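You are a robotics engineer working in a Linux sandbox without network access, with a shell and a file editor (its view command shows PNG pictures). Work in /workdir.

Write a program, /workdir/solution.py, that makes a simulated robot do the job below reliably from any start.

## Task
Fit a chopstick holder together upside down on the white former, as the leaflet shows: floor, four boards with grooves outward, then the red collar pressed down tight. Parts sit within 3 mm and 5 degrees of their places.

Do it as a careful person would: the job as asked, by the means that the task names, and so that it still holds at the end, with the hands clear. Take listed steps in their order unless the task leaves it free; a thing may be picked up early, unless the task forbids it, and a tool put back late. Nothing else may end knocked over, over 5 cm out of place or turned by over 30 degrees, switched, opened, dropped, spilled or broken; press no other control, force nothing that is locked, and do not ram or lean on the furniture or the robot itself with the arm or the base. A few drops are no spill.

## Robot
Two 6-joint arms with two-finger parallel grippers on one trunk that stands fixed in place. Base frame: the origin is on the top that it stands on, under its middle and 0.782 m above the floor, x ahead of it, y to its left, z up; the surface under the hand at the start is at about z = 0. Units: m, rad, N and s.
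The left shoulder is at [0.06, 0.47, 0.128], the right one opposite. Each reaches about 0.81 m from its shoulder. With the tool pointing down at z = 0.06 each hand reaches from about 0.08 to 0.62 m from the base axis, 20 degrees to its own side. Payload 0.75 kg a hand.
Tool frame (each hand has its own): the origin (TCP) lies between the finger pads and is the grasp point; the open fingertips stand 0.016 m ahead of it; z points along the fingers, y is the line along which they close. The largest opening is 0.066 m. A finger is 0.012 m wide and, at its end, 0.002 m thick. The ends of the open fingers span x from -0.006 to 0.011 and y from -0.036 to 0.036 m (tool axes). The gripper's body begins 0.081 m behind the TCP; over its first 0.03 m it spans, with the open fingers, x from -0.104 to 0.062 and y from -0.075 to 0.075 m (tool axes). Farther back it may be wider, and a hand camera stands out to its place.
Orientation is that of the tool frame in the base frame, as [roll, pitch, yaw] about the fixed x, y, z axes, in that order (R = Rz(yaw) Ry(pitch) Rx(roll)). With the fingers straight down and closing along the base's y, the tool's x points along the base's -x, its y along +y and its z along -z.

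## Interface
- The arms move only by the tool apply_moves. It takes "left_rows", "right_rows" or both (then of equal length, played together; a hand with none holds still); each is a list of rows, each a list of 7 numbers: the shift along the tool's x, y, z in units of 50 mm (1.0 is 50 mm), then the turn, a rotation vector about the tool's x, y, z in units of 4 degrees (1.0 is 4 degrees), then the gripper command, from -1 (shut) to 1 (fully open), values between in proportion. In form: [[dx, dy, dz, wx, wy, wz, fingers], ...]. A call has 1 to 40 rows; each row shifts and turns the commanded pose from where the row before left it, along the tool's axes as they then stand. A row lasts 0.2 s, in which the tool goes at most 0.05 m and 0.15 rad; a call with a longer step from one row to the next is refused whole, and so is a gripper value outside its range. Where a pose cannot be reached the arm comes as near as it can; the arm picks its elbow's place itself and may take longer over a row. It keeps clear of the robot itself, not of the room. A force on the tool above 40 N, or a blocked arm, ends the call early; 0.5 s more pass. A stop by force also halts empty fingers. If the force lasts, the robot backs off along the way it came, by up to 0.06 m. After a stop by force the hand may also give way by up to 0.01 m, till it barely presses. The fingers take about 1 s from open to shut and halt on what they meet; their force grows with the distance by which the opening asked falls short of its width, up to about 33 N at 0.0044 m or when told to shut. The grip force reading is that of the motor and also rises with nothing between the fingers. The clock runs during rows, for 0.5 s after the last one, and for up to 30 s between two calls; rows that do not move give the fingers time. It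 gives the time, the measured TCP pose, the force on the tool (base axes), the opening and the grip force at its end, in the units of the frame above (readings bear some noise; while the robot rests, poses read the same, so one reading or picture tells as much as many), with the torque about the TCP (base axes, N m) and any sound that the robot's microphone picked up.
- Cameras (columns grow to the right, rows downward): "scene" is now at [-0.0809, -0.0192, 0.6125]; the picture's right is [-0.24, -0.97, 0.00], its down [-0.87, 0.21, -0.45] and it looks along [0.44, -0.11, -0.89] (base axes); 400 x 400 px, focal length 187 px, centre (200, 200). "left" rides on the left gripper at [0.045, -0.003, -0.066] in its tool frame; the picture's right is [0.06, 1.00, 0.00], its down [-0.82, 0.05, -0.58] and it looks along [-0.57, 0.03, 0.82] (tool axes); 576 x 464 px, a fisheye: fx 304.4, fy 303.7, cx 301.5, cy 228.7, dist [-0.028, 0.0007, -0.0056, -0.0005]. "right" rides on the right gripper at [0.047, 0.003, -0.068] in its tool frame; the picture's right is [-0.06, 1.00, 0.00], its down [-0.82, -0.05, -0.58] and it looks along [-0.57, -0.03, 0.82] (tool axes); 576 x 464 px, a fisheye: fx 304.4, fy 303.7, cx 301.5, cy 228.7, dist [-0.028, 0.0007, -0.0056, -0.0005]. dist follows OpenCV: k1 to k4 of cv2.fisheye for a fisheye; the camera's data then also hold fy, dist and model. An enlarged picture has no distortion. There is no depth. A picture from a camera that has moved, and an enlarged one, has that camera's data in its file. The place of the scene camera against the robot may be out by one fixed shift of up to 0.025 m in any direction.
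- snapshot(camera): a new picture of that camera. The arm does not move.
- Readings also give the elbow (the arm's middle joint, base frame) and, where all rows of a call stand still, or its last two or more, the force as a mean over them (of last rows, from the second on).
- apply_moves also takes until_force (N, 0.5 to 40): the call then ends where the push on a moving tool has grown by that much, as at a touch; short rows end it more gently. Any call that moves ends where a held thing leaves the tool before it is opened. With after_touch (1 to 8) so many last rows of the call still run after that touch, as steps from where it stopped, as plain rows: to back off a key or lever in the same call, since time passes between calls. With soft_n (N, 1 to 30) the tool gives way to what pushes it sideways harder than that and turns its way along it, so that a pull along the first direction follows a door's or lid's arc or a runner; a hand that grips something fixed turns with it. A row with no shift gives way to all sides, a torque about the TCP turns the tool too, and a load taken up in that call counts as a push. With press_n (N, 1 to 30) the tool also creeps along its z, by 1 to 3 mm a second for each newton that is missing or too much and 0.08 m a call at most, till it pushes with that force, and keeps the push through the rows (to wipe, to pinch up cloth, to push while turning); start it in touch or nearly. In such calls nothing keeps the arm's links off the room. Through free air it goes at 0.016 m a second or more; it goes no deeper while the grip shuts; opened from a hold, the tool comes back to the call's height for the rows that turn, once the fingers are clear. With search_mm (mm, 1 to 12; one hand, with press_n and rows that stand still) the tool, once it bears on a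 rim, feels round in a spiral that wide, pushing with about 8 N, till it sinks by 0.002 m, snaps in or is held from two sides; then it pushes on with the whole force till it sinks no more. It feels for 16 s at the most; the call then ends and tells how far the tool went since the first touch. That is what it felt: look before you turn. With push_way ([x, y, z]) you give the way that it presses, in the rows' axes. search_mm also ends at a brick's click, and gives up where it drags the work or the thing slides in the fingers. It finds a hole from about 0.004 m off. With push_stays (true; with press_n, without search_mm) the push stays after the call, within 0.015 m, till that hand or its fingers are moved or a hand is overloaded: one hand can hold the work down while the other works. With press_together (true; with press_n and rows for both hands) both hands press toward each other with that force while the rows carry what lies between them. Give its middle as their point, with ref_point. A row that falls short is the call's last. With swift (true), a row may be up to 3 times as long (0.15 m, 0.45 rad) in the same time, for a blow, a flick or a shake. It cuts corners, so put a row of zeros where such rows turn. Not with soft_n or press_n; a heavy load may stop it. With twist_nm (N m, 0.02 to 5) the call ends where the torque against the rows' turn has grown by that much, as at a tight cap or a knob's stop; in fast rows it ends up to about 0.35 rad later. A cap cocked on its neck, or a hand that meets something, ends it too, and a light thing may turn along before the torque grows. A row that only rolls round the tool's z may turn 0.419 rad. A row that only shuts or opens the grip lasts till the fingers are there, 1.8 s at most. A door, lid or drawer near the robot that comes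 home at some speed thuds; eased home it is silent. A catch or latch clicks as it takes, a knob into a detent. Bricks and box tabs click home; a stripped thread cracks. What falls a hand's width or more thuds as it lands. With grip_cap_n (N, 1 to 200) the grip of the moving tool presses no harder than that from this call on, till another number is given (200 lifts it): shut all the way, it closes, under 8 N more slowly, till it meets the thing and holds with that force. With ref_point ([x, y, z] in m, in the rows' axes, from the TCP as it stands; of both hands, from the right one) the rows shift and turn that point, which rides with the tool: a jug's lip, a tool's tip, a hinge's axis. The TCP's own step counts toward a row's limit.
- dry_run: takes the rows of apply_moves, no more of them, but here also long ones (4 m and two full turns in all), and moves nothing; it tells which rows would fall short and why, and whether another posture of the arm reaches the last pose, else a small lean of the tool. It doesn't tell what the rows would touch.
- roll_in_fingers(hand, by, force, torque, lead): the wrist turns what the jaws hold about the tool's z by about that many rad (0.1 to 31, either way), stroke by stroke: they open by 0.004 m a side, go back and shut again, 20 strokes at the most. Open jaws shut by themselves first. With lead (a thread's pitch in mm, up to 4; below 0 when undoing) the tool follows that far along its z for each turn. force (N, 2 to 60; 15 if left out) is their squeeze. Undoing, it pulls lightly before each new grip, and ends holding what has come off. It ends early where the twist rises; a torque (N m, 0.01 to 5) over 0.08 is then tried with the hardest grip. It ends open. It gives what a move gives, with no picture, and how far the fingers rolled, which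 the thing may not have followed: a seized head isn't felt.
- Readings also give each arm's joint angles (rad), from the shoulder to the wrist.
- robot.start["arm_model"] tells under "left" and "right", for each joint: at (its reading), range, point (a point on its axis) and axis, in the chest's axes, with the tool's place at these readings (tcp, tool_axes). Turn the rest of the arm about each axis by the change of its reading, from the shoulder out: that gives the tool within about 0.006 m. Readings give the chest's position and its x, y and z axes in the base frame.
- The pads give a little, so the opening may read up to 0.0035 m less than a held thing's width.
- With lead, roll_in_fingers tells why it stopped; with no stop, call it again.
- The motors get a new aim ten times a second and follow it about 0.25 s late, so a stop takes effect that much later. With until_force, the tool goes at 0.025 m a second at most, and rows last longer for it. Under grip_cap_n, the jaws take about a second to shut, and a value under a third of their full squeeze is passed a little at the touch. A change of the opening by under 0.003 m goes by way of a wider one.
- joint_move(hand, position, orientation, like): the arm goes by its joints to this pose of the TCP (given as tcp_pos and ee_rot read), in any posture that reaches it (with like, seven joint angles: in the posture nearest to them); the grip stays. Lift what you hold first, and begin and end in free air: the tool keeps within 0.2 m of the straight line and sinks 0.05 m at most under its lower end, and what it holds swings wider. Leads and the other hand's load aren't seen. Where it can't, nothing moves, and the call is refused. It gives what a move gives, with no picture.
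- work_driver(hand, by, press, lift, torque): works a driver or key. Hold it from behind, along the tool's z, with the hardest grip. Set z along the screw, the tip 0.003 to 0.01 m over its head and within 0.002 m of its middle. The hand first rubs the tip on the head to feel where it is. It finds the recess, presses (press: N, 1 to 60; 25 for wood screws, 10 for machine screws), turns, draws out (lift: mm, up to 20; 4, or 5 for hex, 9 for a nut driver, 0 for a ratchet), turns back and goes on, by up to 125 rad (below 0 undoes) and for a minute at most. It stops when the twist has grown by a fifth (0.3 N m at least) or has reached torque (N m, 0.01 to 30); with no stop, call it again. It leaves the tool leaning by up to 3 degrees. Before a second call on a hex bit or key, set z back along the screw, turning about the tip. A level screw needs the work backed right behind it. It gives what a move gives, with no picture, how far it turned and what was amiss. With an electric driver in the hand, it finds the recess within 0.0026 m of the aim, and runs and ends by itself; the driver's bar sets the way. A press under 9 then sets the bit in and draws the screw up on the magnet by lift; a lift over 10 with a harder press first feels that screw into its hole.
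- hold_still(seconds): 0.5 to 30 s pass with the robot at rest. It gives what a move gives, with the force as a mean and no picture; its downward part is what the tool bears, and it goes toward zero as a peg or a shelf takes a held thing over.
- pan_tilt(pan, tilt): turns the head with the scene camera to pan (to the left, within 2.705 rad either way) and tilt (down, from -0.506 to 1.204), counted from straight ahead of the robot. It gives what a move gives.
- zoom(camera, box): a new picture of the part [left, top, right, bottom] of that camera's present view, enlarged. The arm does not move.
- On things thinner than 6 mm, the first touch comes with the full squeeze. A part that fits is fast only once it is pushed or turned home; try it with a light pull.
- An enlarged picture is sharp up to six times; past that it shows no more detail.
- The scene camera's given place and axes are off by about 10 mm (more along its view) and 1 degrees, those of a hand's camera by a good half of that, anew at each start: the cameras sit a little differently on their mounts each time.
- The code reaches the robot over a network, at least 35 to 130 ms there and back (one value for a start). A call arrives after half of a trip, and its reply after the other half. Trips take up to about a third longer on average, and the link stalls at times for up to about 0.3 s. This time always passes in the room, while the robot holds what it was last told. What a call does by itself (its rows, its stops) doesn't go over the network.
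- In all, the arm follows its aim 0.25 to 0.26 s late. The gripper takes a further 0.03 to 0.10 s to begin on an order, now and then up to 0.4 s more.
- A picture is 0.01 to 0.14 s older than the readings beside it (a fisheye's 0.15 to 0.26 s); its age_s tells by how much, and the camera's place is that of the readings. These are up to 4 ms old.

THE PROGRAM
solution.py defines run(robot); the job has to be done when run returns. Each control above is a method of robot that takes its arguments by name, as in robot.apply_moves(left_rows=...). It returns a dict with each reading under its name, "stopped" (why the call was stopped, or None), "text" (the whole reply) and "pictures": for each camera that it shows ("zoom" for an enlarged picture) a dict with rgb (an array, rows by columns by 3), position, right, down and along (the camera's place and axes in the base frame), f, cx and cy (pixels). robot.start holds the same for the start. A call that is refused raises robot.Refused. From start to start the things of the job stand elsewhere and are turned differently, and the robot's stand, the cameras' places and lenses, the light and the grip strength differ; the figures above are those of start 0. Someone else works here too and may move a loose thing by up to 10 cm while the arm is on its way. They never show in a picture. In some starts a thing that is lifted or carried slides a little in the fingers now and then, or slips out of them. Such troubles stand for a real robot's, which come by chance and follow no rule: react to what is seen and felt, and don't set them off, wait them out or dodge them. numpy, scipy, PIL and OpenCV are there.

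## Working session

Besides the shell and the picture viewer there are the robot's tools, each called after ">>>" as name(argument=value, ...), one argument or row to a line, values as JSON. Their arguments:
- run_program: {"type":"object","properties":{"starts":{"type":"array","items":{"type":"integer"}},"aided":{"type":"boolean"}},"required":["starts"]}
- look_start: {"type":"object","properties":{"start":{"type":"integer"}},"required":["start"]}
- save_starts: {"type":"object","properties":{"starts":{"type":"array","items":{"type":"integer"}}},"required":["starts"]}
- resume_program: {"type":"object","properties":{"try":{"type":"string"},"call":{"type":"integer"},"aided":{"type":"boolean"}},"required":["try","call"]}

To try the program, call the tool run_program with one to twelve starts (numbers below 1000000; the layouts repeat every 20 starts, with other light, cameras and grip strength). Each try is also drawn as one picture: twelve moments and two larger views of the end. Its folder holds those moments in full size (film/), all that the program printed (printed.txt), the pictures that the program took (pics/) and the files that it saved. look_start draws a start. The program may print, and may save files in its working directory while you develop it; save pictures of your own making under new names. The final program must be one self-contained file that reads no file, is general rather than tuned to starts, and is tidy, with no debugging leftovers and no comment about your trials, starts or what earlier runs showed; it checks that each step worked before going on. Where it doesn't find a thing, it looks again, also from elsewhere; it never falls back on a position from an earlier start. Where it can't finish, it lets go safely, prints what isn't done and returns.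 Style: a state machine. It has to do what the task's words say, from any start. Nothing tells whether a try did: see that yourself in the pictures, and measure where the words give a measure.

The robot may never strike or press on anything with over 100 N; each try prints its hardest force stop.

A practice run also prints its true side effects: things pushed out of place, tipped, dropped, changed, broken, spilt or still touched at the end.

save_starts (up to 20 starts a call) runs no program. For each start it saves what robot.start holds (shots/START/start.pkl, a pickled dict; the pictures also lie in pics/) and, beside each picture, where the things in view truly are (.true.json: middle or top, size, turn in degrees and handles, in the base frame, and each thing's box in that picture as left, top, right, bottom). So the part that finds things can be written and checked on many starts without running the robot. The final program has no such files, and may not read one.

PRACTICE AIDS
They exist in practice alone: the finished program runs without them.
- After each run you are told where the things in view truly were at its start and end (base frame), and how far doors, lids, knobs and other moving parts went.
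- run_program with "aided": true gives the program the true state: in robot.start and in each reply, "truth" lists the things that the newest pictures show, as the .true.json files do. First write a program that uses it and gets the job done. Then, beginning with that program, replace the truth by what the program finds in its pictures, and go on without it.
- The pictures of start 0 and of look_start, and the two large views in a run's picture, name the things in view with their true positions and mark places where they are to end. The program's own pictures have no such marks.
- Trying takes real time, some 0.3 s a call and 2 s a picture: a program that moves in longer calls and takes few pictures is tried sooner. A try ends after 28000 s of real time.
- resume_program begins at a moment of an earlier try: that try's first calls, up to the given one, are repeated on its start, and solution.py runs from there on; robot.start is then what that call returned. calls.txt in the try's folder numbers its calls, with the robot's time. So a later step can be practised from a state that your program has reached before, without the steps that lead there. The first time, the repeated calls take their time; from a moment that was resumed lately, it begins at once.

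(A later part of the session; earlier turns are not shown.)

```bash
cd /workdir; cat src/10_math.py src/50_arm.py
```

```text
"""Fits a chopstick holder together on its former: floor, four boards, collar.

Things are found by fitting edge models to enlarged pictures. Both arms are first calibrated on the
former. The right hand puts every part in its place; the left hand passes it the boards that it
cannot reach. Class Job is the state machine.
"""
from contextlib import suppress
from dataclasses import dataclass, replace
from enum import Enum, auto
from functools import cache
from itertools import islice, product

import cv2
import numpy as np
from scipy.spatial import ConvexHull
from scipy.spatial.transform import Rotation

MM = 1e-3
DEG = np.pi / 180
HANDS = ("left", "right")
inv = np.linalg.inv
norm = np.linalg.norm


# ---------------------------------------------------------------- poses (4 x 4 matrices)

def pose(rotation=None, position=(0, 0, 0)):
    T = np.eye(4)
    if rotation is not None:
        T[:3, :3] = rotation
    T[:3, 3] = position
    return T


def shift(x=0.0, y=0.0, z=0.0):
    return pose(position=(x, y, z))


def turn(axis, angle):
    i, j = {"x": (1, 2), "y": (2, 0), "z": (0, 1)}[axis]
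    T = np.eye(4)
    T[i, i] = T[j, j] = np.cos(angle)
    T[j, i] = np.sin(angle)
    T[i, j] = -T[j, i]
    return T


def from_twist(v):
    return pose(cv2.Rodrigues(np.array(v[3:], float))[0], v[:3])


def to_twist(T):
    return np.r_[T[:3, 3], Rotation.from_matrix(T[:3, :3]).as_rotvec()]


def apply(T, points):
    return np.asarray(points) @ T[:3, :3].T + T[:3, 3]


def yaw_of(T):
    return np.arctan2(T[1, 0] - T[0, 1], T[0, 0] + T[1, 1])


def tilt_of(T):
    return np.arccos(np.clip(T[2, 2], -1, 1))


def wrap(angle, period=2 * np.pi):
    return (angle + period / 2) % period - period / 2


def apart(A, B):
    return norm(A[:3, 3] - B[:3, 3])


def angle_between(A, B):
    return np.arccos(np.clip(((A[:3, :3] * B[:3, :3]).sum() - 1) / 2, -1, 1))


def alike(A, B):
    return apart(A, B) < 8 * MM and angle_between(A, B) < 8 * DEG


def spread(mm, degrees):
    """Standard deviations of a pose along and about its own axes."""
    return np.r_[np.ones(3) * mm * MM, np.ones(3) * degrees * DEG]


# ---------------------------------------------------------------- the arms

DOWN = pose(np.diag([-1.0, 1.0, -1.0]))
CLEAR_HEIGHT = 0.15
ROW_UNITS = spread(50, 4)
SMALLEST_STEP = 0.005  # in row units; the arm does not follow less


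class Trouble(Exception):
    """A step did not work out; the weight is how much of the patience that uses up."""

    def __init__(self, reason, weight=1):
        super().__init__(reason)
        self.weight = weight


class Linkage:
    """One arm's geometry: waist, shoulder, elbow and a roll-pitch-roll wrist."""

    LOWEST = np.array([-3.0, -1.55, 0.2, -2.2, 0.25, -3.0])
    HIGHEST = np.array([3.0, 1.41, 2.8, 2.2, 2.18, 3.0])

    def __init__(self, model, chest):
        points = np.array(model["point"])
        self.shoulder = points[1] + chest
        self.upper = norm(points[3] - points[1])
        self.fore = norm(points[5] - points[3])
        self.hand = norm(model["tcp"] - points[5])

    def frames(self, q):
        """Elbow, wrist and tool poses."""
        elbow = shift(*self.shoulder) @ turn("z", q[0]) @ turn("y", q[1]) @ shift(z=self.upper)
        wrist = elbow @ turn("y", q[2]) @ shift(z=self.fore) @ turn("z", q[3])
        return elbow, wrist, wrist @ turn("y", q[4]) @ turn("z", q[5]) @ shift(z=self.hand)

    def forward(self, q):
        return self.frames(q)[2]

    def joints(self, T):
        w = T[:3, 3] - self.hand * T[:3, 2] - self.shoulder
        waist = np.arctan2(w[1], w[0])
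        bend = (w @ w - self.upper ** 2 - self.fore ** 2) / (2 * self.upper * self.fore)
        elbow = np.arccos(np.clip(bend, -1, np.cos(self.LOWEST[2])))
        shoulder = np.arctan2(np.hypot(w[0], w[1]), w[2]) - np.arctan2(
            self.fore * np.sin(elbow), self.upper + self.fore * np.cos(elbow))
        M = (turn("z", waist) @ turn("y", shoulder + elbow)).T @ T
        return np.array([waist, shoulder, elbow, np.arctan2(M[1, 2], M[0, 2]),
                         np.arccos(np.clip(M[2, 2], -1, 1)), np.arctan2(M[2, 1], -M[2, 0])])

    def allows(self, q):
        return ((q > self.LOWEST + 0.04) & (q < self.HIGHEST - 0.04)).all()

    def gravity(self, q):
        """Roughly, the torques (N m) that the arm's own weight puts on its joints."""
        elbow, wrist, tool = self.frames(q)
        hand = apply(tool, (-0.015, 0, -0.11))
        e, w = elbow[:3, 3], wrist[:3, 3]
        at_wrist = 7 * (hand - w)
        at_elbow = at_wrist + 11 * (w - e)
        at_shoulder = at_elbow + 19 * (e - self.shoulder)
        levers = np.array([at_shoulder, at_elbow, at_wrist, at_wrist, at_wrist])
        axes = np.array([elbow[:3, 1], elbow[:3, 1], wrist[:3, 2], wrist[:3, 1], tool[:3, 2]])
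        return np.r_[0, levers[:, 0] * axes[:, 1] - levers[:, 1] * axes[:, 0]]


class Calibration:
    """Joint offsets, sag, camera mounts and the former's pose, from sightings of it and of the fingers."""

    PARTS = {"left": slice(0, 18), "right": slice(18, 36), "scene": slice(36, 42), "former": slice(42, 48)}

    def __init__(self, linkages, mounts, scene):
        self.linkages, self.mounts = linkages, dict(mounts, scene=scene)
        arm = np.r_[np.array([1, 1, 1, 3, 3, 5]) * DEG, np.array([0.01, 1, 1, 8, 8, 8]) * 1e-3,
                    spread([4, 4, 9], 0.8)]
        self.sigma = np.r_[arm, arm, spread(18, 1.2), spread([100, 100, 0.7], [0.1, 0.1, 20])]
        self.x = np.zeros(48)
        self.first_former = np.eye(4)
        self.sightings = []

    def joint_error(self, hand, q):
        x = self.x[self.PARTS[hand]]
        return x[:6] + x[6:12] * self.linkages[hand].gravity(q)

    def tool(self, hand, q):
        return self.linkages[hand].forward(q + self.joint_error(hand, q))

    def mount(self, camera):
        return self.mounts[camera] @ from_twist(self.x[self.PARTS[camera]][-6:])

    def camera(self, camera, q):
        return self.mount(camera) if camera == "scene" else self.tool(camera, q) @ self.mount(camera)

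    @property
    def former(self):
        return self.first_former @ from_twist(self.x[self.PARTS["former"]])

    def set_former(self, T):
        """Begin anew with a former that stands about there."""
        self.first_former = T
        self.x[self.PARTS["former"]] = 0
        self.sightings = [s for s in self.sightings if s["thing"] != "former"]

    def add(self, thing, fit):
        slack = spread(0.15, 0.15) if thing == "fingers" else spread(0.25, 0.1)
        covariance = inv(fit.information + np.diag(spread(50, 20) ** -2)) + np.diag(slack ** 2)
        self.sightings.append({"thing": thing, "camera": fit.view.camera, "q": fit.view.joints, "at": None,
                               "seen": fit.in_camera, "weight": np.linalg.cholesky(inv(covariance)).T})
        self.solve()

    def miss(self, s):
        if s["thing"] == "fingers":
            expected = inv(self.mount(s["camera"]))
        else:
            expected = inv(self.camera(s["camera"], s["q"])) @ self.former
        return s["weight"] @ to_twist(inv(s["seen"]) @ expected)

    def linearise(self, s):
        s["at"], s["miss"], s["slope"] = self.x.copy(), self.miss(s), np.zeros((6, len(self.x)))
        for i in np.r_[self.PARTS[s["camera"]], self.PARTS["former"]]:
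            self.x[i] += 1e-6
            s["slope"][:, i] = (self.miss(s) - s["miss"]) / 1e-6
            self.x[i] -= 1e-6

    def solve(self):
        for _ in range(8):
            normal, pull = np.diag(self.sigma ** -2), -self.x / self.sigma ** 2
            for s in self.sightings:
                fresh = s["at"] is None
                if fresh or np.abs(self.x - s["at"]).max() > 0.004:
                    self.linearise(s)
                miss = s["miss"] + s["slope"] @ (self.x - s["at"])
                weight = 1.0 if fresh else 1 / (1 + miss @ miss / 36)
                normal += weight * s["slope"].T @ s["slope"]
                pull -= weight * s["slope"].T @ miss
            self.x += np.linalg.solve(normal, pull)


class Arm:
    """Moves one hand to true poses, making up for joint offsets and friction."""

    def __init__(self, rig, name, linkage):
        self.rig, self.name, self.linkage = rig, name, linkage
        self.aim, self.aim_known = self.read_pose(), False
        self.fingers = WIDEST
        self.load = None
        self.lag_up = np.array([2.5, -2.0, 0.0, 3.5, 3.0, 3.0]) * 1e-3
        self.lag_down = np.array([-2.0, -24.0, -15.0, -3.5, -4.0, -3.5]) * 1e-3

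    def reading(self, key):
        return self.rig.state[f"{self.name}_{key}"]

    def read_pose(self):
        return pose(Rotation.from_euler("xyz", self.reading("ee_rot")).as_matrix(), self.reading("tcp_pos"))

    @property
    def joints(self):
        return self.linkage.joints(self.read_pose())

    @property
    def pose(self):
        return self.rig.calibration.tool(self.name, self.joints)

    @property
    def opening(self):
        return self.reading("opening")

    @property
    def load_pose(self):
        return self.pose @ self.load.in_hand

    def joints_for(self, T):
        """The joint readings at which the tool truly has this pose."""
        q = self.linkage.joints(T)
        error = self.rig.calibration.joint_error
        return q - error(self.name, q - error(self.name, q))

    def reaches(self, *poses):
        return all(self.linkage.allows(self.joints_for(T)) for T in poses)

    def line(self, A, B, step):
        """Poses along the straight way, rolled in the direction that the wrist has room for."""
        M = inv(A) @ B
        roll = yaw_of(M)
        swing = to_twist(M @ turn("z", -roll))[3:]
        ways = []
        for roll in (roll, roll - np.sign(roll) * 2 * np.pi):
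            count = int(max(norm(M[:3, 3]) / step, (norm(swing) + abs(roll)) / 0.12)) + 1
            poses = [A @ from_twist(s * np.r_[M[:3, 3], swing]) @ turn("z", s * roll)
                     for s in np.arange(count + 1) / count]
            ways.append(poses[1:])
            if np.abs(np.diff([wrap(self.joints_for(T)) for T in poses], axis=0)).max() < 2:
                return ways[-1]
        return ways[0]

    def take_aim(self):
        """Command the pose that the arm has, so that it is known where the next rows begin."""
        with suppress(self.rig.robot.Refused):
            aim = self.read_pose()
            self.rig.state = self.rig.robot.joint_move(
                hand=self.name, position=self.reading("tcp_pos"), orientation=self.reading("ee_rot"),
                like=self.reading("joint angles"))
            self.aim, self.aim_known = aim, True

    def send(self, aims, rest=1, **options):
        """Play commanded poses as rows; a stop is trouble."""
        if not self.aim_known:
            self.take_aim()
        rows, fingers = [], float(np.clip(2 * self.fingers / WIDEST - 1, -1, 1))
        for aim in aims:
            v = to_twist(inv(self.aim) @ aim)
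            count = int(max(norm(v[:3]) / 0.048, norm(v[3:]) / 0.145)) + 1
            for left in range(count, 0, -1):
                row = to_twist(inv(self.aim) @ aim) / left / ROW_UNITS
                row[np.abs(row) < SMALLEST_STEP] = 0
                self.aim = self.aim @ from_twist(row * ROW_UNITS)
                rows.append([*row.tolist(), fingers])
        rows += [[0.0] * 6 + [fingers]] * rest
        for first in range(0, len(rows), 40):
            reply = self.rig.robot.apply_moves(**{f"{self.name}_rows": rows[first:first + 40]}, **options)
            self.rig.state = reply
            if reply["stopped"] or "out of reach" in reply["text"]:
                self.aim, self.aim_known = self.read_pose(), "commanded pose is now" in reply["text"]
                raise Trouble(reply["stopped"] or f"the {self.name} arm fell short")

    def move(self, *goals, step=25 * MM, rest=1, **options):
        """Go through the poses in straight lines, each joint's command leading it by its friction."""
        q, here, aims = self.joints, self.pose, []
        lead = np.clip(self.linkage.joints(self.aim) - q, self.lag_down, self.lag_up)
        for goal in goals:
            for T in self.line(here, goal, step):
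                wanted = np.clip(self.joints_for(T), Linkage.LOWEST, Linkage.HIGHEST)
                lead = np.clip(lead + 3 * wrap(wanted - q), self.lag_down, self.lag_up)
                aims.append(self.linkage.forward(wanted + lead))
                q = wanted
            here = goal
        self.send(aims, rest, **options)
        surprise = np.clip(wrap(q - self.joints), -0.008, 0.008)
        for lag in (self.lag_up, self.lag_down):
            lag += 0.2 * surprise * (lead == lag)
        self.lag_up = np.maximum(self.lag_up, self.lag_down + 0.002)

    def off(self, goal, points):
        """The largest miss of these tool points: sideways, or half the one in height."""
        miss = apply(self.pose, points) - apply(goal, points)
        return max(norm(miss[:, :2], axis=1).max(), np.abs(miss[:, 2]).max() / 2)

    def settle(self, goal, points=(FINGERTIP,), within=0.7 * MM, tries=10):
        """Nudge the joints till these tool points are where the goal has them."""
        wanted = self.joints_for(goal)
        for tried in range(tries):
            if self.off(goal, points) < within * (1 + tried / tries):
                return
            q = self.joints
            lead = np.clip(self.linkage.joints(self.aim) - q, self.lag_down - 0.012, self.lag_up + 0.012)
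            lead = np.clip(lead + wrap(wanted - q) * (2, 4, 3, 0.5, 0.5, 0.5),
                           np.minimum(lead, self.lag_down + 0.002), np.maximum(lead, self.lag_up - 0.002))
            self.send([self.linkage.forward(wanted + lead)])

    def grip(self, opening):
        self.fingers = opening
        self.send([], rest=3)

    def raised(self, T):
        """The pose, lifted till the hand and its load pass over everything on the bench."""
        points = np.concatenate(HAND.pieces)
        if self.load:
            points = np.r_[points, apply(self.load.in_hand, self.load.shape.points)]
        return shift(z=max(0, CLEAR_HEIGHT - apply(T, points)[:, 2].min())) @ T

    def travel(self, goal):
        """Straight up, across at a safe height, straight down."""
        start = self.raised(self.pose)
        if apart(start, self.pose) > 5 * MM:
            self.move(start)
        self.take_aim()
        self.move(start, *map(self.raised, self.line(start, self.raised(goal), 0.04)), goal, step=0.042)
        if self.off(goal, [FINGERTIP]) > 0.02:
            raise Trouble(f"the {self.name} hand did not get there")

    def rise(self, height, step=10 * MM):
        self.move(shift(z=height) @ self.pose, step=step)

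    def holding(self, T):
        """The tool's pose that gives the load this one."""
        return T @ inv(self.load.in_hand)

    def carry(self, *poses, **options):
        self.move(*map(self.holding, poses), **options)

    def bring(self, T, points):
        """Carry the load to a pose nearby, with care for these points of it."""
        self.carry(T, step=8 * MM)
        self.settle(self.holding(T), apply(self.load.in_hand, points), 0.6 * MM)


class Rig:
    """The robot: its arms, its cameras and what is known of their errors."""

    def __init__(self, robot):
        self.robot, self.state = robot, robot.start
        self.lenses = robot.start["pictures"]
        chest = np.array(robot.start["chest position"])
        linkages = {hand: Linkage(robot.start["arm_model"][hand], chest) for hand in HANDS}
        self.arms = {hand: Arm(self, hand, linkages[hand]) for hand in HANDS}
        self.body = [(TRUNK, np.eye(4))] + [(ARM_BASE, shift(*linkages[hand].shoulder[:2])) for hand in HANDS]
        mounts = {hand: inv(self.arms[hand].read_pose()) @ self.stated_pose(self.lenses[hand]) for hand in HANDS}
        self.calibration = Calibration(linkages, mounts, self.stated_pose(self.lenses["scene"]))

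    @staticmethod
    def stated_pose(picture):
        u, _, v = np.linalg.svd(np.c_[picture["right"], picture["down"], picture["along"]])
        return pose(u @ v, picture["position"])

    def box(self, camera, in_camera, margin):
        """The square of the camera's whole view that holds the points and a margin (rad) round them."""
        lens = self.lenses[camera]
        side = np.maximum(norm(in_camera[:, :2], axis=1, keepdims=True), 1e-9)
        angle = np.minimum(np.arctan2(side, in_camera[:, 2:]), 1.2)
        radius = angle if lens.get("model") == "fisheye" else np.tan(angle)
        size = np.array(lens["rgb"].shape[1::-1])
        u = np.clip(in_camera[:, :2] / side * radius * lens["f"] + (lens["cx"], lens["cy"]), 0, size)
        half = np.clip(np.ptp(u, axis=0).max() / 2 + margin * lens["f"], size[0] / 12, 0.4 * size[1])
        middle = np.clip((u.min(0) + u.max(0)) / 2, half, size - half)
        return np.r_[middle - half, middle + half].round().tolist()

    def look(self, camera, points, margin=0.06):
        """An enlarged picture of these points, with the camera's true pose."""
        arm = self.arms.get(camera)
        expected = self.calibration.camera(camera, arm and arm.joints)
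        box = self.box(camera, apply(inv(expected), np.atleast_2d(points)), margin)
        picture = self.robot.zoom(camera=camera, box=box)["pictures"]["zoom"]
        q = arm and arm.linkage.joints(self.stated_pose(picture) @ inv(self.calibration.mounts[camera]))
        return View(picture, self.calibration.camera(camera, q), camera, q)

    def tool_in(self, view):
        """The pose of the hand that took the picture."""
        return view.pose @ inv(self.calibration.mount(view.camera))

    def mask_fingers(self, view):
        for piece in finger_shape(self.arms[view.camera].opening).pieces:
            view.mask(apply(self.tool_in(view), piece))
        return view

    def learn(self, thing, fit):
        self.calibration.add(thing, fit)
        fit.view.pose = self.calibration.camera(fit.view.camera, fit.view.joints)
```

```bash
cd /workdir; cat src/30_vision.py src/40_shapes.py
```

```text
# ---------------------------------------------------------------- fitting edge models to pictures

def half_spaces(corners):
    return np.unique(np.round(ConvexHull(corners).equations, 8), axis=0)


class Shape:
    """A thing's edges and dark lines as sample points, and its volume as convex pieces."""

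    def __init__(self, edges, lines=(), pieces=(), spacing=2 * MM):
        points, ways, dark, owner = [], [], [], []
        for k, (a, b) in enumerate(np.array(list(edges) + list(lines), float)):
            count = max(1, round(norm(b - a) / spacing))
            for s in (np.arange(count) + 0.5) / count:
                points.append(a + s * (b - a))
                ways.append((b - a) / count)
                dark.append(k >= len(edges))
                owner.append(k)
        self.points, self.ways = np.array(points), np.array(ways)
        self.dark, self.owner = np.array(dark), np.array(owner)
        self.pieces = [np.array(p, float) for p in pieces]
        self.planes = [half_spaces(p) for p in self.pieces]
        self.middle = (self.points.min(0) + self.points.max(0)) / 2
        self.area = np.sort(np.ptp(self.points, axis=0))[1:].prod()

    def hides(self, points, eye, margin=-0.2 * MM):
        """Which of the points (in this shape's frame) the shape covers, seen from the eye."""
        hidden = np.zeros(len(points), bool)
        for planes in self.planes:
            a = points @ planes[:, :3].T + planes[:, 3] - margin
            b = planes[:, :3] @ eye + planes[:, 3] - margin
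            t = a / np.where(a == b, 1e-12, a - b)
            enter = np.where((a > 0) & (b <= 0), t, 0).max(1)
            leave = np.where((a <= 0) & (b > 0), t, 1).min(1)
            hidden |= ~((a > 0) & (b > 0)).any(1) & (enter < leave)
        return hidden

    def distance(self, points):
        """About how near the nearest of the points (in this shape's frame) comes; below 0 inside."""
        return min((points @ planes[:, :3].T + planes[:, 3]).max(1).min() for planes in self.planes)

    def gap(self, T, others):
        """The room between this shape, at this pose, and the nearest of the (shape, pose) pairs."""
        return min(min(self.distance(apply(inv(T) @ P, other.points)),
                       other.distance(apply(inv(P) @ T, self.points))) for other, P in others)


class Fit:
    """Where a shape was found: its pose, the share of its edges that match, and the pose's weight."""

    def __init__(self, view, in_camera, support, information, shown):
        self.view, self.in_camera = view, in_camera
        self.support, self.information, self.shown = support, information, shown

    @property
    def pose(self):
        return self.view.pose @ self.in_camera


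def best(fits):
    return max(fits, key=lambda fit: fit.support)


class View:
    """A pinhole picture with the camera's pose."""

    BINS = 8

    def __init__(self, picture, camera_pose, camera="scene", joints=None):
        self.camera, self.joints = camera, joints
        self.rgb = np.asarray(picture["rgb"], np.uint8)
        self.f = picture["f"]
        self.centre = np.array([picture["cx"], picture["cy"]]) - 0.5
        self.pose = camera_pose
        self.size = np.array(self.rgb.shape[1::-1])
        self.masked = np.zeros(self.rgb.shape[:2], np.uint8)
        self.smooth = cv2.GaussianBlur(self.rgb.astype(np.float32), (0, 0), 1.0)
        self._edges = None
        self._maps = {}

    def pixels(self, in_camera):
        return in_camera[..., :2] / np.maximum(in_camera[..., 2:], 1e-3) * self.f + self.centre

    def project(self, points):
        return self.pixels(apply(inv(self.pose), points))

    def on_level(self, pixels, z):
        """The points at height z that the pixels show."""
        pixels = np.atleast_2d(pixels)
        rays = np.c_[(pixels - self.centre) / self.f, np.ones(len(pixels))] @ self.pose[:3, :3].T
        return self.pose[:3, 3] + rays * (z - self.pose[2, 3]) / np.minimum(rays[:, 2:], -1e-3)

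    def mask(self, corners, margin=5):
        """Leave out the part of the picture that a convex body covers."""
        hull = cv2.convexHull(np.clip(self.project(corners), -3e4, 3e4).astype(np.int32))
        cv2.fillConvexPoly(self.masked, hull, 1)
        cv2.polylines(self.masked, [hull], True, 1, 2 * margin)
        self._edges, self._maps = None, {}

    def free(self, pixels):
        inside = ((pixels > 4) & (pixels < self.size - 5)).all(-1)
        u = np.clip(pixels, 0, self.size - 1).astype(int)
        return inside & (self.masked[u[..., 1], u[..., 0]] == 0)

    def colours(self, points):
        u = np.clip(self.project(points).round(), 0, self.size - 1).astype(int)
        return self.smooth[u[:, 1], u[:, 0]] + 1

    def edges(self):
        """For each edge direction, how strong an edge lies at each pixel (half size)."""
        if self._edges is None:
            tone = np.log(self.smooth + 30)
            gx, gy = cv2.Sobel(tone, -1, 1, 0), cv2.Sobel(tone, -1, 0, 1)
            xx, yy, xy = (cv2.GaussianBlur(cv2.transform(a, np.ones((1, 3))), (0, 0), 1.0)[::2, ::2]
                          for a in (gx * gx, gy * gy, gx * gy))
            power = np.hypot(xx - yy, 2 * xy)
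            angle = 0.5 * np.arctan2(2 * xy, xx - yy)
            strength = power / (0.7 * cv2.dilate(power, np.ones((3, 3))) + 0.3 * power
                                + max(8 * np.median(power), 0.01))
            self._edges = []
            for k in range(self.BINS):
                off = np.abs(wrap(angle - k * np.pi / self.BINS, np.pi))
                layer = (strength * np.clip((26 * DEG - off) / (12 * DEG), 0, 1)).astype(np.float32)
                layer[self.masked[::2, ::2] > 0] = 0.2
                layer[[0, -1]] = layer[:, [0, -1]] = 0.2
                self._edges.append(layer)
        return self._edges

    def ignore_edges_of(self, earlier):
        """Search only among the edges that an earlier picture from the same place does not have."""
        self._edges = [np.maximum(new - 1.5 * cv2.dilate(old, np.ones((3, 3))), 0)
                       for new, old in zip(self.edges(), earlier.edges())]
        self._maps = {}

    def edge_maps(self, reach):
        """For each edge direction, how strong an edge lies within reach of a pixel (half size)."""
        if reach not in self._maps:
            width = 2 * int(reach / 4) + 1
            self._maps[reach] = np.array([
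                cv2.GaussianBlur(cv2.dilate(layer, np.ones((width, width))), (0, 0), reach / 4)
                for layer in self.edges()])
        return self._maps[reach]

    def normals(self, T, points, ways):
        u = self.pixels(apply(T, points))
        along = self.pixels(apply(T, points + ways)) - u
        length = np.maximum(norm(along, axis=1), 1e-6)
        return u, np.c_[-along[:, 1], along[:, 0]] / length[:, None], length

    def jacobian(self, T, points, normals):
        """How far each point moves across its edge, in pixels, for a twist of the shape."""
        c = apply(T, points)
        g = np.c_[normals, -(normals * c[:, :2]).sum(1) / c[:, 2]] * self.f / c[:, 2:] @ T[:3, :3]
        return np.c_[g, np.cross(points, g)]

    def visible(self, shape, T, others, most, anywhere=False):
        """Indices of about evenly spaced sample points that the camera can see."""
        eye = inv(T)[:3, 3]
        u, _, length = self.normals(T, shape.points, shape.ways)
        index = np.flatnonzero(self.free(u) | anywhere)
        index = index[~shape.hides(shape.points[index], eye)]
        for other, other_pose in others:
            M = inv(other_pose) @ self.pose @ T
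            index = index[~other.hides(apply(M, shape.points[index]), apply(M, eye), 0.0)]
        run = np.cumsum(length[index])
        if len(index) == 0:
            return index
        marks = np.linspace(0, run[-1], int(min(most, run[-1] / 4)) + 2)[1:-1]
        return index[np.unique(np.searchsorted(run, marks))]

    def search(self, shape, T, sigma, pivot, others):
        """Random search, coarse to fine, for the poses whose edges lie best on the picture's."""
        index = self.visible(shape, T, others, 130)
        if len(index) < 12:
            return []
        rng = np.random.default_rng(0)
        T = T @ shift(*pivot)
        points, ways = shape.points[index] - pivot, shape.ways[index]
        J = self.jacobian(T, points, self.normals(T, points, ways)[1]) * sigma
        gain, axes = np.linalg.eigh(J.T @ J / len(J))
        gain = np.maximum(gain, 0)
        both = np.r_[points, points + ways].T.astype(np.float32)

        def score(x, reach):
            R = T[:3, :3] @ Rotation.from_rotvec(x[:, 3:] * sigma[3:]).as_matrix()
            c = (R.reshape(-1, 3).astype(np.float32) @ both).reshape(len(x), 3, -1)
            c += apply(T, x[:, :3] * sigma[:3])[:, :, None].astype(np.float32)
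            p = c[:, :2] * (np.float32(self.f / 2) / np.maximum(c[:, 2:], np.float32(1e-3)))
            u, along = p[..., :len(points)], p[..., len(points):] - p[..., :len(points)]
            k = np.rint(np.arctan2(along[:, 0], -along[:, 1]) * (self.BINS / np.pi)).astype(np.int32)
            maps = self.edge_maps(reach)
            col = np.clip(u[:, 0] + np.float32(self.centre[0] / 2 + 0.5), 0, maps.shape[2] - 1)
            row = np.clip(u[:, 1] + np.float32(self.centre[1] / 2 + 0.5), 0, maps.shape[1] - 1)
            hits = maps[k % self.BINS, row.astype(np.int32), col.astype(np.int32)]
            return hits.mean(1) - 0.003 * (x ** 2).sum(1)

        reaches = [r for r in (24, 16, 10) if r < 0.6 * np.sqrt(gain.sum())] + [6, 6, 4, 3, 2]
        count = int(np.clip(40 * np.prod(np.sqrt(1 + 6 * gain / reaches[0] ** 2)), 600, 8000))
        x = rng.normal(size=(count, 6))
        x[0] = 0
        merit = score(x, reaches[0])
        for reach, keep in zip(reaches, np.geomspace(60, 6, len(reaches)).astype(int)):
            x = x[np.argsort(-merit)[:keep]]
            for size in (0.3, 0.15):
                steps = rng.normal(size=(keep, 24, 6)) / np.sqrt(4 + gain / (size * reach) ** 2) @ axes.T
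                steps[:, 0] = 0
                tried = x[:, None] + steps
                merits = score(tried.reshape(-1, 6), reach).reshape(keep, -1)
                x, merit = tried[np.arange(keep), merits.argmax(1)], merits.max(1)
        return [T @ from_twist(v * sigma) @ shift(*-pivot) for v in x[np.argsort(-merit)[:3]]]

    def edge_offsets(self, u, normals, dark, reach):
        """The distance from each pixel, across its edge, to the likeliest edge, and its contrast."""
        k = np.arange(-reach - 4, reach + 5, dtype=np.float32)
        along = np.c_[normals[:, 1], -normals[:, 0]]
        profile = 0
        for side in (-3, -1.5, 0, 1.5, 3):
            grid = ((u + side * along)[:, None] + normals[:, None] * k[:, None]).astype(np.float32)
            profile = profile + cv2.remap(self.smooth, grid, None, cv2.INTER_LINEAR,
                                          borderMode=cv2.BORDER_REPLICATE) / 5
        grey = profile.mean(2)
        step = norm(profile[:, 4:-2] - profile[:, 2:-4], axis=2)
        dip = np.maximum((grey[:, 6:] + grey[:, :-6]) / 2 - grey[:, 3:-3], 0)
        g = np.where(dark[:, None], 1.5 * dip, step)
        a, b, c = g[:, :-2], g[:, 1:-1], g[:, 2:]
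        contrast = b / (grey[:, 4:-4] + 30)
        liking = contrast / (contrast + 0.06) * np.exp(-0.5 * (k[4:-4] / reach / 0.7) ** 2)
        liking = liking * ((b >= a) & (b >= c))
        best = np.arange(len(u)), liking.argmax(1)
        a, b, c = a[best], b[best], c[best]
        offsets = k[4:-4][best[1]] + np.clip((a - c) / np.minimum(2 * (a - 2 * b + c), -1e-6), -1, 1)
        return offsets, contrast[best] * (liking[best] > 0)

    def refine(self, shape, T, expected, sigma, pivot, others):
        """Robust least squares on sub-pixel edges."""
        to_pivot = np.eye(6)
        to_pivot[:3, 3:] = np.cross(pivot, np.eye(3))
        prior = to_pivot / sigma[:, None]
        for reach, scale in ((5, 2.0), (4, 1.4), (3, 1.0), (3, 0.8), (3, 0.8)):
            index = self.visible(shape, T, others, 400)
            if len(index) < 12:
                return Fit(self, T, 0.0, np.zeros((6, 6)), 0.0)
            points = shape.points[index]
            u, normals, _ = self.normals(T, points, shape.ways[index])
            offsets, contrast = self.edge_offsets(u, normals, shape.dark[index], reach)
            trust = np.clip(contrast / 0.025 - 0.4, 0, 1)
            J = self.jacobian(T, points, normals)
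            away = to_twist(shift(*-pivot) @ inv(expected) @ T @ shift(*pivot)) / sigma
            step = np.zeros(6)
            for _ in range(4):
                weight = trust / (1 + ((offsets - J @ step) / scale) ** 2) ** 2
                information = J.T @ (J * weight[:, None]) / 2
                step = np.linalg.solve(information + prior.T @ prior,
                                       J.T @ (weight * offsets) / 2 - prior.T @ away)
            T = T @ from_twist(step)
        support = np.mean(trust * np.exp(-0.5 * (offsets - J @ step) ** 2))
        area = cv2.contourArea(cv2.convexHull(u.astype(np.float32))) * (apply(T, shape.middle)[2] / self.f) ** 2
        return Fit(self, T, support, information, area / shape.area)

    def find(self, shape, expected, sigma, others=(), pivot=None):
        """Fit the shape near its expected pose; others are (shape, pose) that may cover it."""
        pivot = shape.middle if pivot is None else np.array(pivot, float)
        expected = inv(self.pose) @ expected
        starts = self.search(shape, expected, sigma, pivot, others) + [expected]
        return best(self.refine(shape, T, expected, sigma, pivot, others) for T in starts)

    def shows_lines(self, shape, T, others=()):
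        """Whether the shape's dark lines are where this pose has them."""
        T = inv(self.pose) @ T
        index = self.visible(shape, T, others, 400)
        index = index[shape.dark[index]]
        if len(index) == 0:
            return False
        u, normals, _ = self.normals(T, shape.points[index], shape.ways[index])
        offsets, contrast = self.edge_offsets(u, normals, shape.dark[index], 3)
        return np.mean((contrast > 0.08) & (np.abs(offsets) < 2)) > 0.5

    def scan(self, shape, resting, yaws, count=4, step=5 * MM):
        """Likely poses of a shape that rests anywhere in the picture, at any of these yaws."""
        found = []
        tile = self.size[0] / 3
        for corner in np.ndindex(3, 3):
            level = apply(resting, shape.middle)
            middle = self.on_level((np.array(corner) + 0.5) * tile, level[2])[0]
            pitch = step * self.f / norm(middle - self.pose[:3, 3])
            if pitch < 1.5:
                continue
            grid = np.mgrid[0:tile:pitch, 0:tile:pitch].reshape(2, -1).T + np.array(corner) * tile
            spots = self.on_level(grid, level[2])
            moves = ((spots - middle) @ self.pose[:3, :3]).astype(np.float32)
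            maps = self.edge_maps(min((4, 6, 10, 16, 24), key=lambda reach: abs(reach - 1.4 * pitch)))
            for yaw in yaws:
                turned = turn("z", yaw) @ shift(*-level) @ resting
                T = inv(self.pose) @ shift(*middle) @ turned
                index = self.visible(shape, T, (), 70, anywhere=True)
                u, normals, _ = self.normals(T, shape.points[index], shape.ways[index])
                if len(index) < 12 or np.linalg.eigvalsh(np.cov(u.T))[0] < (1.3 * pitch) ** 2:
                    continue
                k = np.rint(np.arctan2(normals[:, 1], normals[:, 0]) * self.BINS / np.pi).astype(int)
                u = self.pixels(apply(T, shape.points[index]).astype(np.float32) + moves[:, None])
                u = np.clip(u / 2 + 0.5, 0, maps.shape[1] - 1).astype(np.int32)
                merit = maps[k % self.BINS, u[..., 1], u[..., 0]].sum(1) / max(len(index), 30)
                found += [(merit[i], spots[i], shift(*spots[i]) @ turned) for i in np.argsort(-merit)[:12]]
        kept = []
        for _, spot, T in sorted(found, key=lambda entry: -entry[0]):
            if len(kept) < count and all(norm(spot - other) > 25 * MM for other, _ in kept):
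                kept.append((spot, T))
        return [T for _, T in kept]

    def templates(self, shape):
        """A flat shape seen from all sides: its turn in the camera's axes, and edge points and ways."""
        faces = [turn("y", side * np.pi / 2) for side in (1, -1)] if shape.dark.any() else [np.eye(4)]
        aspects = [turn("x", slant * DEG) @ turn("z", side) @ face for face in faces
                   for slant in (0, 25, 40, 52, 62, 70)
                   for side in np.linspace(0, 2 * np.pi, 1 + int(0.3 * slant), endpoint=False)]
        turns, points, ways = [], [], []
        for aspect in aspects:
            index = np.resize(self.visible(shape, shift(z=0.4) @ aspect @ shift(*-shape.middle), (), 56, True), 56)
            for spin in np.arange(0, 360, 9) * DEG:
                turns.append((turn("z", spin) @ aspect)[:3, :3])
                points.append((shape.points[index] - shape.middle) @ turns[-1].T)
                ways.append(shape.ways[index] @ turns[-1].T)
        return np.array(turns), np.array(points), np.array(ways)

    def sweep(self, shape, count=30, step=5 * MM):
        """Likely poses of a shape that lies, stands or leans anywhere on the bench, as (worth, pose)."""
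        turns, points, ways = self.templates(shape)
        breadth = np.linalg.det(points[..., :2].swapaxes(1, 2) @ points[..., :2]) ** 0.1
        found, tile = [], self.size[0] / 5
        for corner in np.ndindex(5, 5):
            middle = (np.array(corner) + 0.5) * tile
            toward = self.turned_toward(middle)
            up = self.pose[2, :3] @ toward
            if up[2] > -0.4:
                continue
            distances = (0.008 - (points @ up).min(1) - self.pose[2, 3]) / up[2]
            placed = points + distances[:, None, None] * (0, 0, 1)
            u = self.pixels(placed @ toward.T)
            along = self.pixels((placed + ways) @ toward.T) - u
            k = np.rint(np.arctan2(along[..., 0], -along[..., 1]) * self.BINS / np.pi).astype(int)
            pitch = step * self.f / distances.mean()
            maps = self.edge_maps(min((4, 6, 10, 16, 24), key=lambda reach: abs(reach - 1.4 * pitch)))
            pad = maps.shape[1]
            maps = np.pad((200 * maps).astype(np.uint8), ((0, 0), (pad, pad), (pad, pad)))
            spots = np.mgrid[0:tile:pitch, 0:tile:pitch].reshape(2, -1).T + np.array(corner) * tile
            bases = (np.rint(spots / 2).astype(int) + pad) @ (1, 3 * pad)
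            offsets = np.rint((u - middle) / 2).astype(int) @ (1, 3 * pad) + k % self.BINS * maps[0].size
            merit = sum(maps.take(column[:, None] + bases).astype(np.uint16) for column in offsets.T)
            worth = (merit.max(1) - merit.mean() / 2) * breadth
            for i in np.argsort(worth)[-60:]:
                T = pose(self.turned_toward(spots[merit[i].argmax()])) @ pose(turns[i], (0, 0, distances[i]))
                found.append((worth[i], self.pose @ T))
        kept = []
        for worth, T in sorted(found, key=lambda entry: -entry[0]):
            near = [P for _, P in kept if apart(P, T) < 25 * MM]
            if len(kept) < count and len(near) < 6 and all(angle_between(P, T) > 25 * DEG for P in near):
                kept.append((worth, T))
        return [(worth, T @ shift(*-shape.middle)) for worth, T in kept]

    def turned_toward(self, pixel):
        """The camera's axes, turned so as to look through this pixel."""
        x, y = (pixel - self.centre) / self.f
        return (turn("y", np.arctan(x)) @ turn("x", -np.arctan2(y, np.hypot(x, 1))))[:3, :3]


# ---------------------------------------------------------------- the things, in their own frames

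TRAY_TOP = 9 * MM
PEDESTAL_TOP = 25 * MM
PLATE_TOP = 14 * MM
FORMER_TOP = 114 * MM
COLLAR_HEIGHT = 18 * MM
BOARD_THICKNESS = 5.5 * MM
TAPER = 6 / 118
FINGERTIP = np.array([3.4, 0, 16]) * MM
WIDEST = 66 * MM


def square(half, z):
    return np.array([[half, half, z], [-half, half, z], [-half, -half, z], [half, -half, z]]) * MM


def ring(corners):
    return list(zip(corners, np.roll(corners, -1, axis=0)))


def frame_walls(section):
    """The four mitred walls of a square frame with this cross section (half width, z)."""
    wall = np.array([[r, side * r, z] for r, z in section for side in (-1, 1)]) * MM
    return [apply(turn("z", k * np.pi / 2), wall) for k in range(4)]


def circle(radius, z):
    angles = np.arange(12) * np.pi / 6
    return np.c_[radius * np.cos(angles), radius * np.sin(angles), np.full(12, z)] * MM


def block(xs, ys, zs):
    return np.array([[x, y, z] for x in xs for y in ys for z in zs]) * MM


def solid(pieces):
    """A shape that is only kept clear of, never looked for."""
    edges = [piece[[face[k - 1], face[k]]] for piece in pieces for face in ConvexHull(piece).simplices
             for k in range(3)]
    return Shape(edges, pieces=pieces, spacing=10 * MM)


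def former_shape():
    foot, top, plate = square(29.55, 14), square(24.45, 114), square(64.7, 13.3)
    edges = ring(plate) + ring(square(46.25, 24)) + ring(square(39.15, 24))
    edges += ring(top) + list(zip(foot, top)) + ring(circle(2.3, 119))
    pieces = [np.r_[foot, top], np.r_[square(64.7, 0), plate]]
    return Shape(edges, pieces=pieces + frame_walls([(35.6, 14), (46.25, 14), (46.25, 24), (39.15, 24)]))


def floor_shape():
    bottom, top = square(23.9, 0), square(23.9, 5)
    return Shape(ring(top) + ring(bottom) + ring(circle(4.2, 5)), pieces=[np.r_[bottom, top]])


def board_shape(half):
    """A side board standing on its wide end: z up, grooves toward +x; half is that end's, in mm."""
    def width(z):
        return half - TAPER * z

    def face(side, outline):
        return np.c_[np.full(len(outline), side * BOARD_THICKNESS / 2), np.array(outline) * MM]

    def mirrored(outline):
        return [(-y, z) for y, z in reversed(outline)]

    right = [(half, 0), (width(118), 118), (16.05, 118), (13.15, 109)]
    front, back = (face(side, right + mirrored(right)) for side in (1, -1))
    edges = ring(front)[:-1] + ring(back)[:-1] + list(zip(front, back))[1:-1]
    grooves = [face(1, [(width(z) - 1, z), (1 - width(z), z)]) for z in (22.5, 38.7, 75.3, 91.5)]
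    body = [(half, 0), (width(109), 109)]
    leg = [(width(109), 109), (width(118), 118), (16.05, 118), (13.15, 109), (16, 90)]
    pieces = [np.r_[face(1, p), face(-1, p)] for p in (body + mirrored(body), leg, mirrored(leg))]
    return Shape(edges, grooves, pieces)


def collar_shape():
    section = [(44.45, 18), (33.85, 18), (32.4, 16.5), (32.4, 1.5), (33.85, 0), (44.45, 0)]
    edges = [edge for r, z in section for edge in ring(square(r, z))]
    pieces = frame_walls(section)
    for side in (1, -1):
        top, bottom = (np.array([[44.5, 10.8, z], [74.3, 10.8, z], [74.3, -10.8, z], [44.5, -10.8, z]])
                       * (side, 1, 1) * MM for z in (16.9, 1.2))
        edges += ring(top)[:3] + ring(bottom)[:3]
        pieces.append(np.r_[top, bottom])
    return Shape(edges, pieces=pieces)


def finger_shape(opening):
    """Both fingers in the tool frame, with the outline that their own camera sees."""
    edges, pieces = [], []
    for side in (1, -1):
        corners = np.array([[8.4, 0.07, 16], [-1.6, 0.07, 16], [-14.0, 3.44, -19], [8.4, 1.58, 16],
                            [14.2, 15.1, -14], [-1.6, 1.6, 16], [-24, 6, -47], [-24, 25, -47],
                            [21, 4, -47], [21, 30, -47]]) * MM
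        corners[:, 1] = side * (corners[:, 1] + opening / 2)
        edges += [corners[[0, 1]], corners[[1, 2]], corners[[3, 4]]]
        pieces.append(corners)
    return Shape(edges, pieces=pieces, spacing=0.7 * MM)


@cache
def hand_shape(opening):
    """The whole gripper in the tool frame: fingers, their roots, rail, camera blocks and wrist."""
    half = opening / 2 / MM
    pieces = [block((-24, 21), (side * (half + 4), side * (half + 36)), (-81, -47)) for side in (1, -1)]
    pieces += [block((-34, 34), (-104, 104), (-115, -78)), block((-106, -60), (-26, 26), (-128, -80)),
               block((30, 63), (-20, 20), (-112, -73)), block((-45, 45), (-45, 45), (-230, -115))]
    return solid(finger_shape(opening).pieces + pieces)


FORMER = former_shape()
FLOOR = floor_shape()
NARROW = board_shape(29.5)
WIDE = board_shape(35.0)
COLLAR = collar_shape()
RACK = solid([block((-11, 11), (-42, 42), (0, 18))])
TRUNK = solid([block((-30, 30), (-30, 30), (0, 600))])
ARM_BASE = solid([np.r_[circle(120, 0), circle(120, 170)]])
HAND = hand_shape(WIDEST)
```

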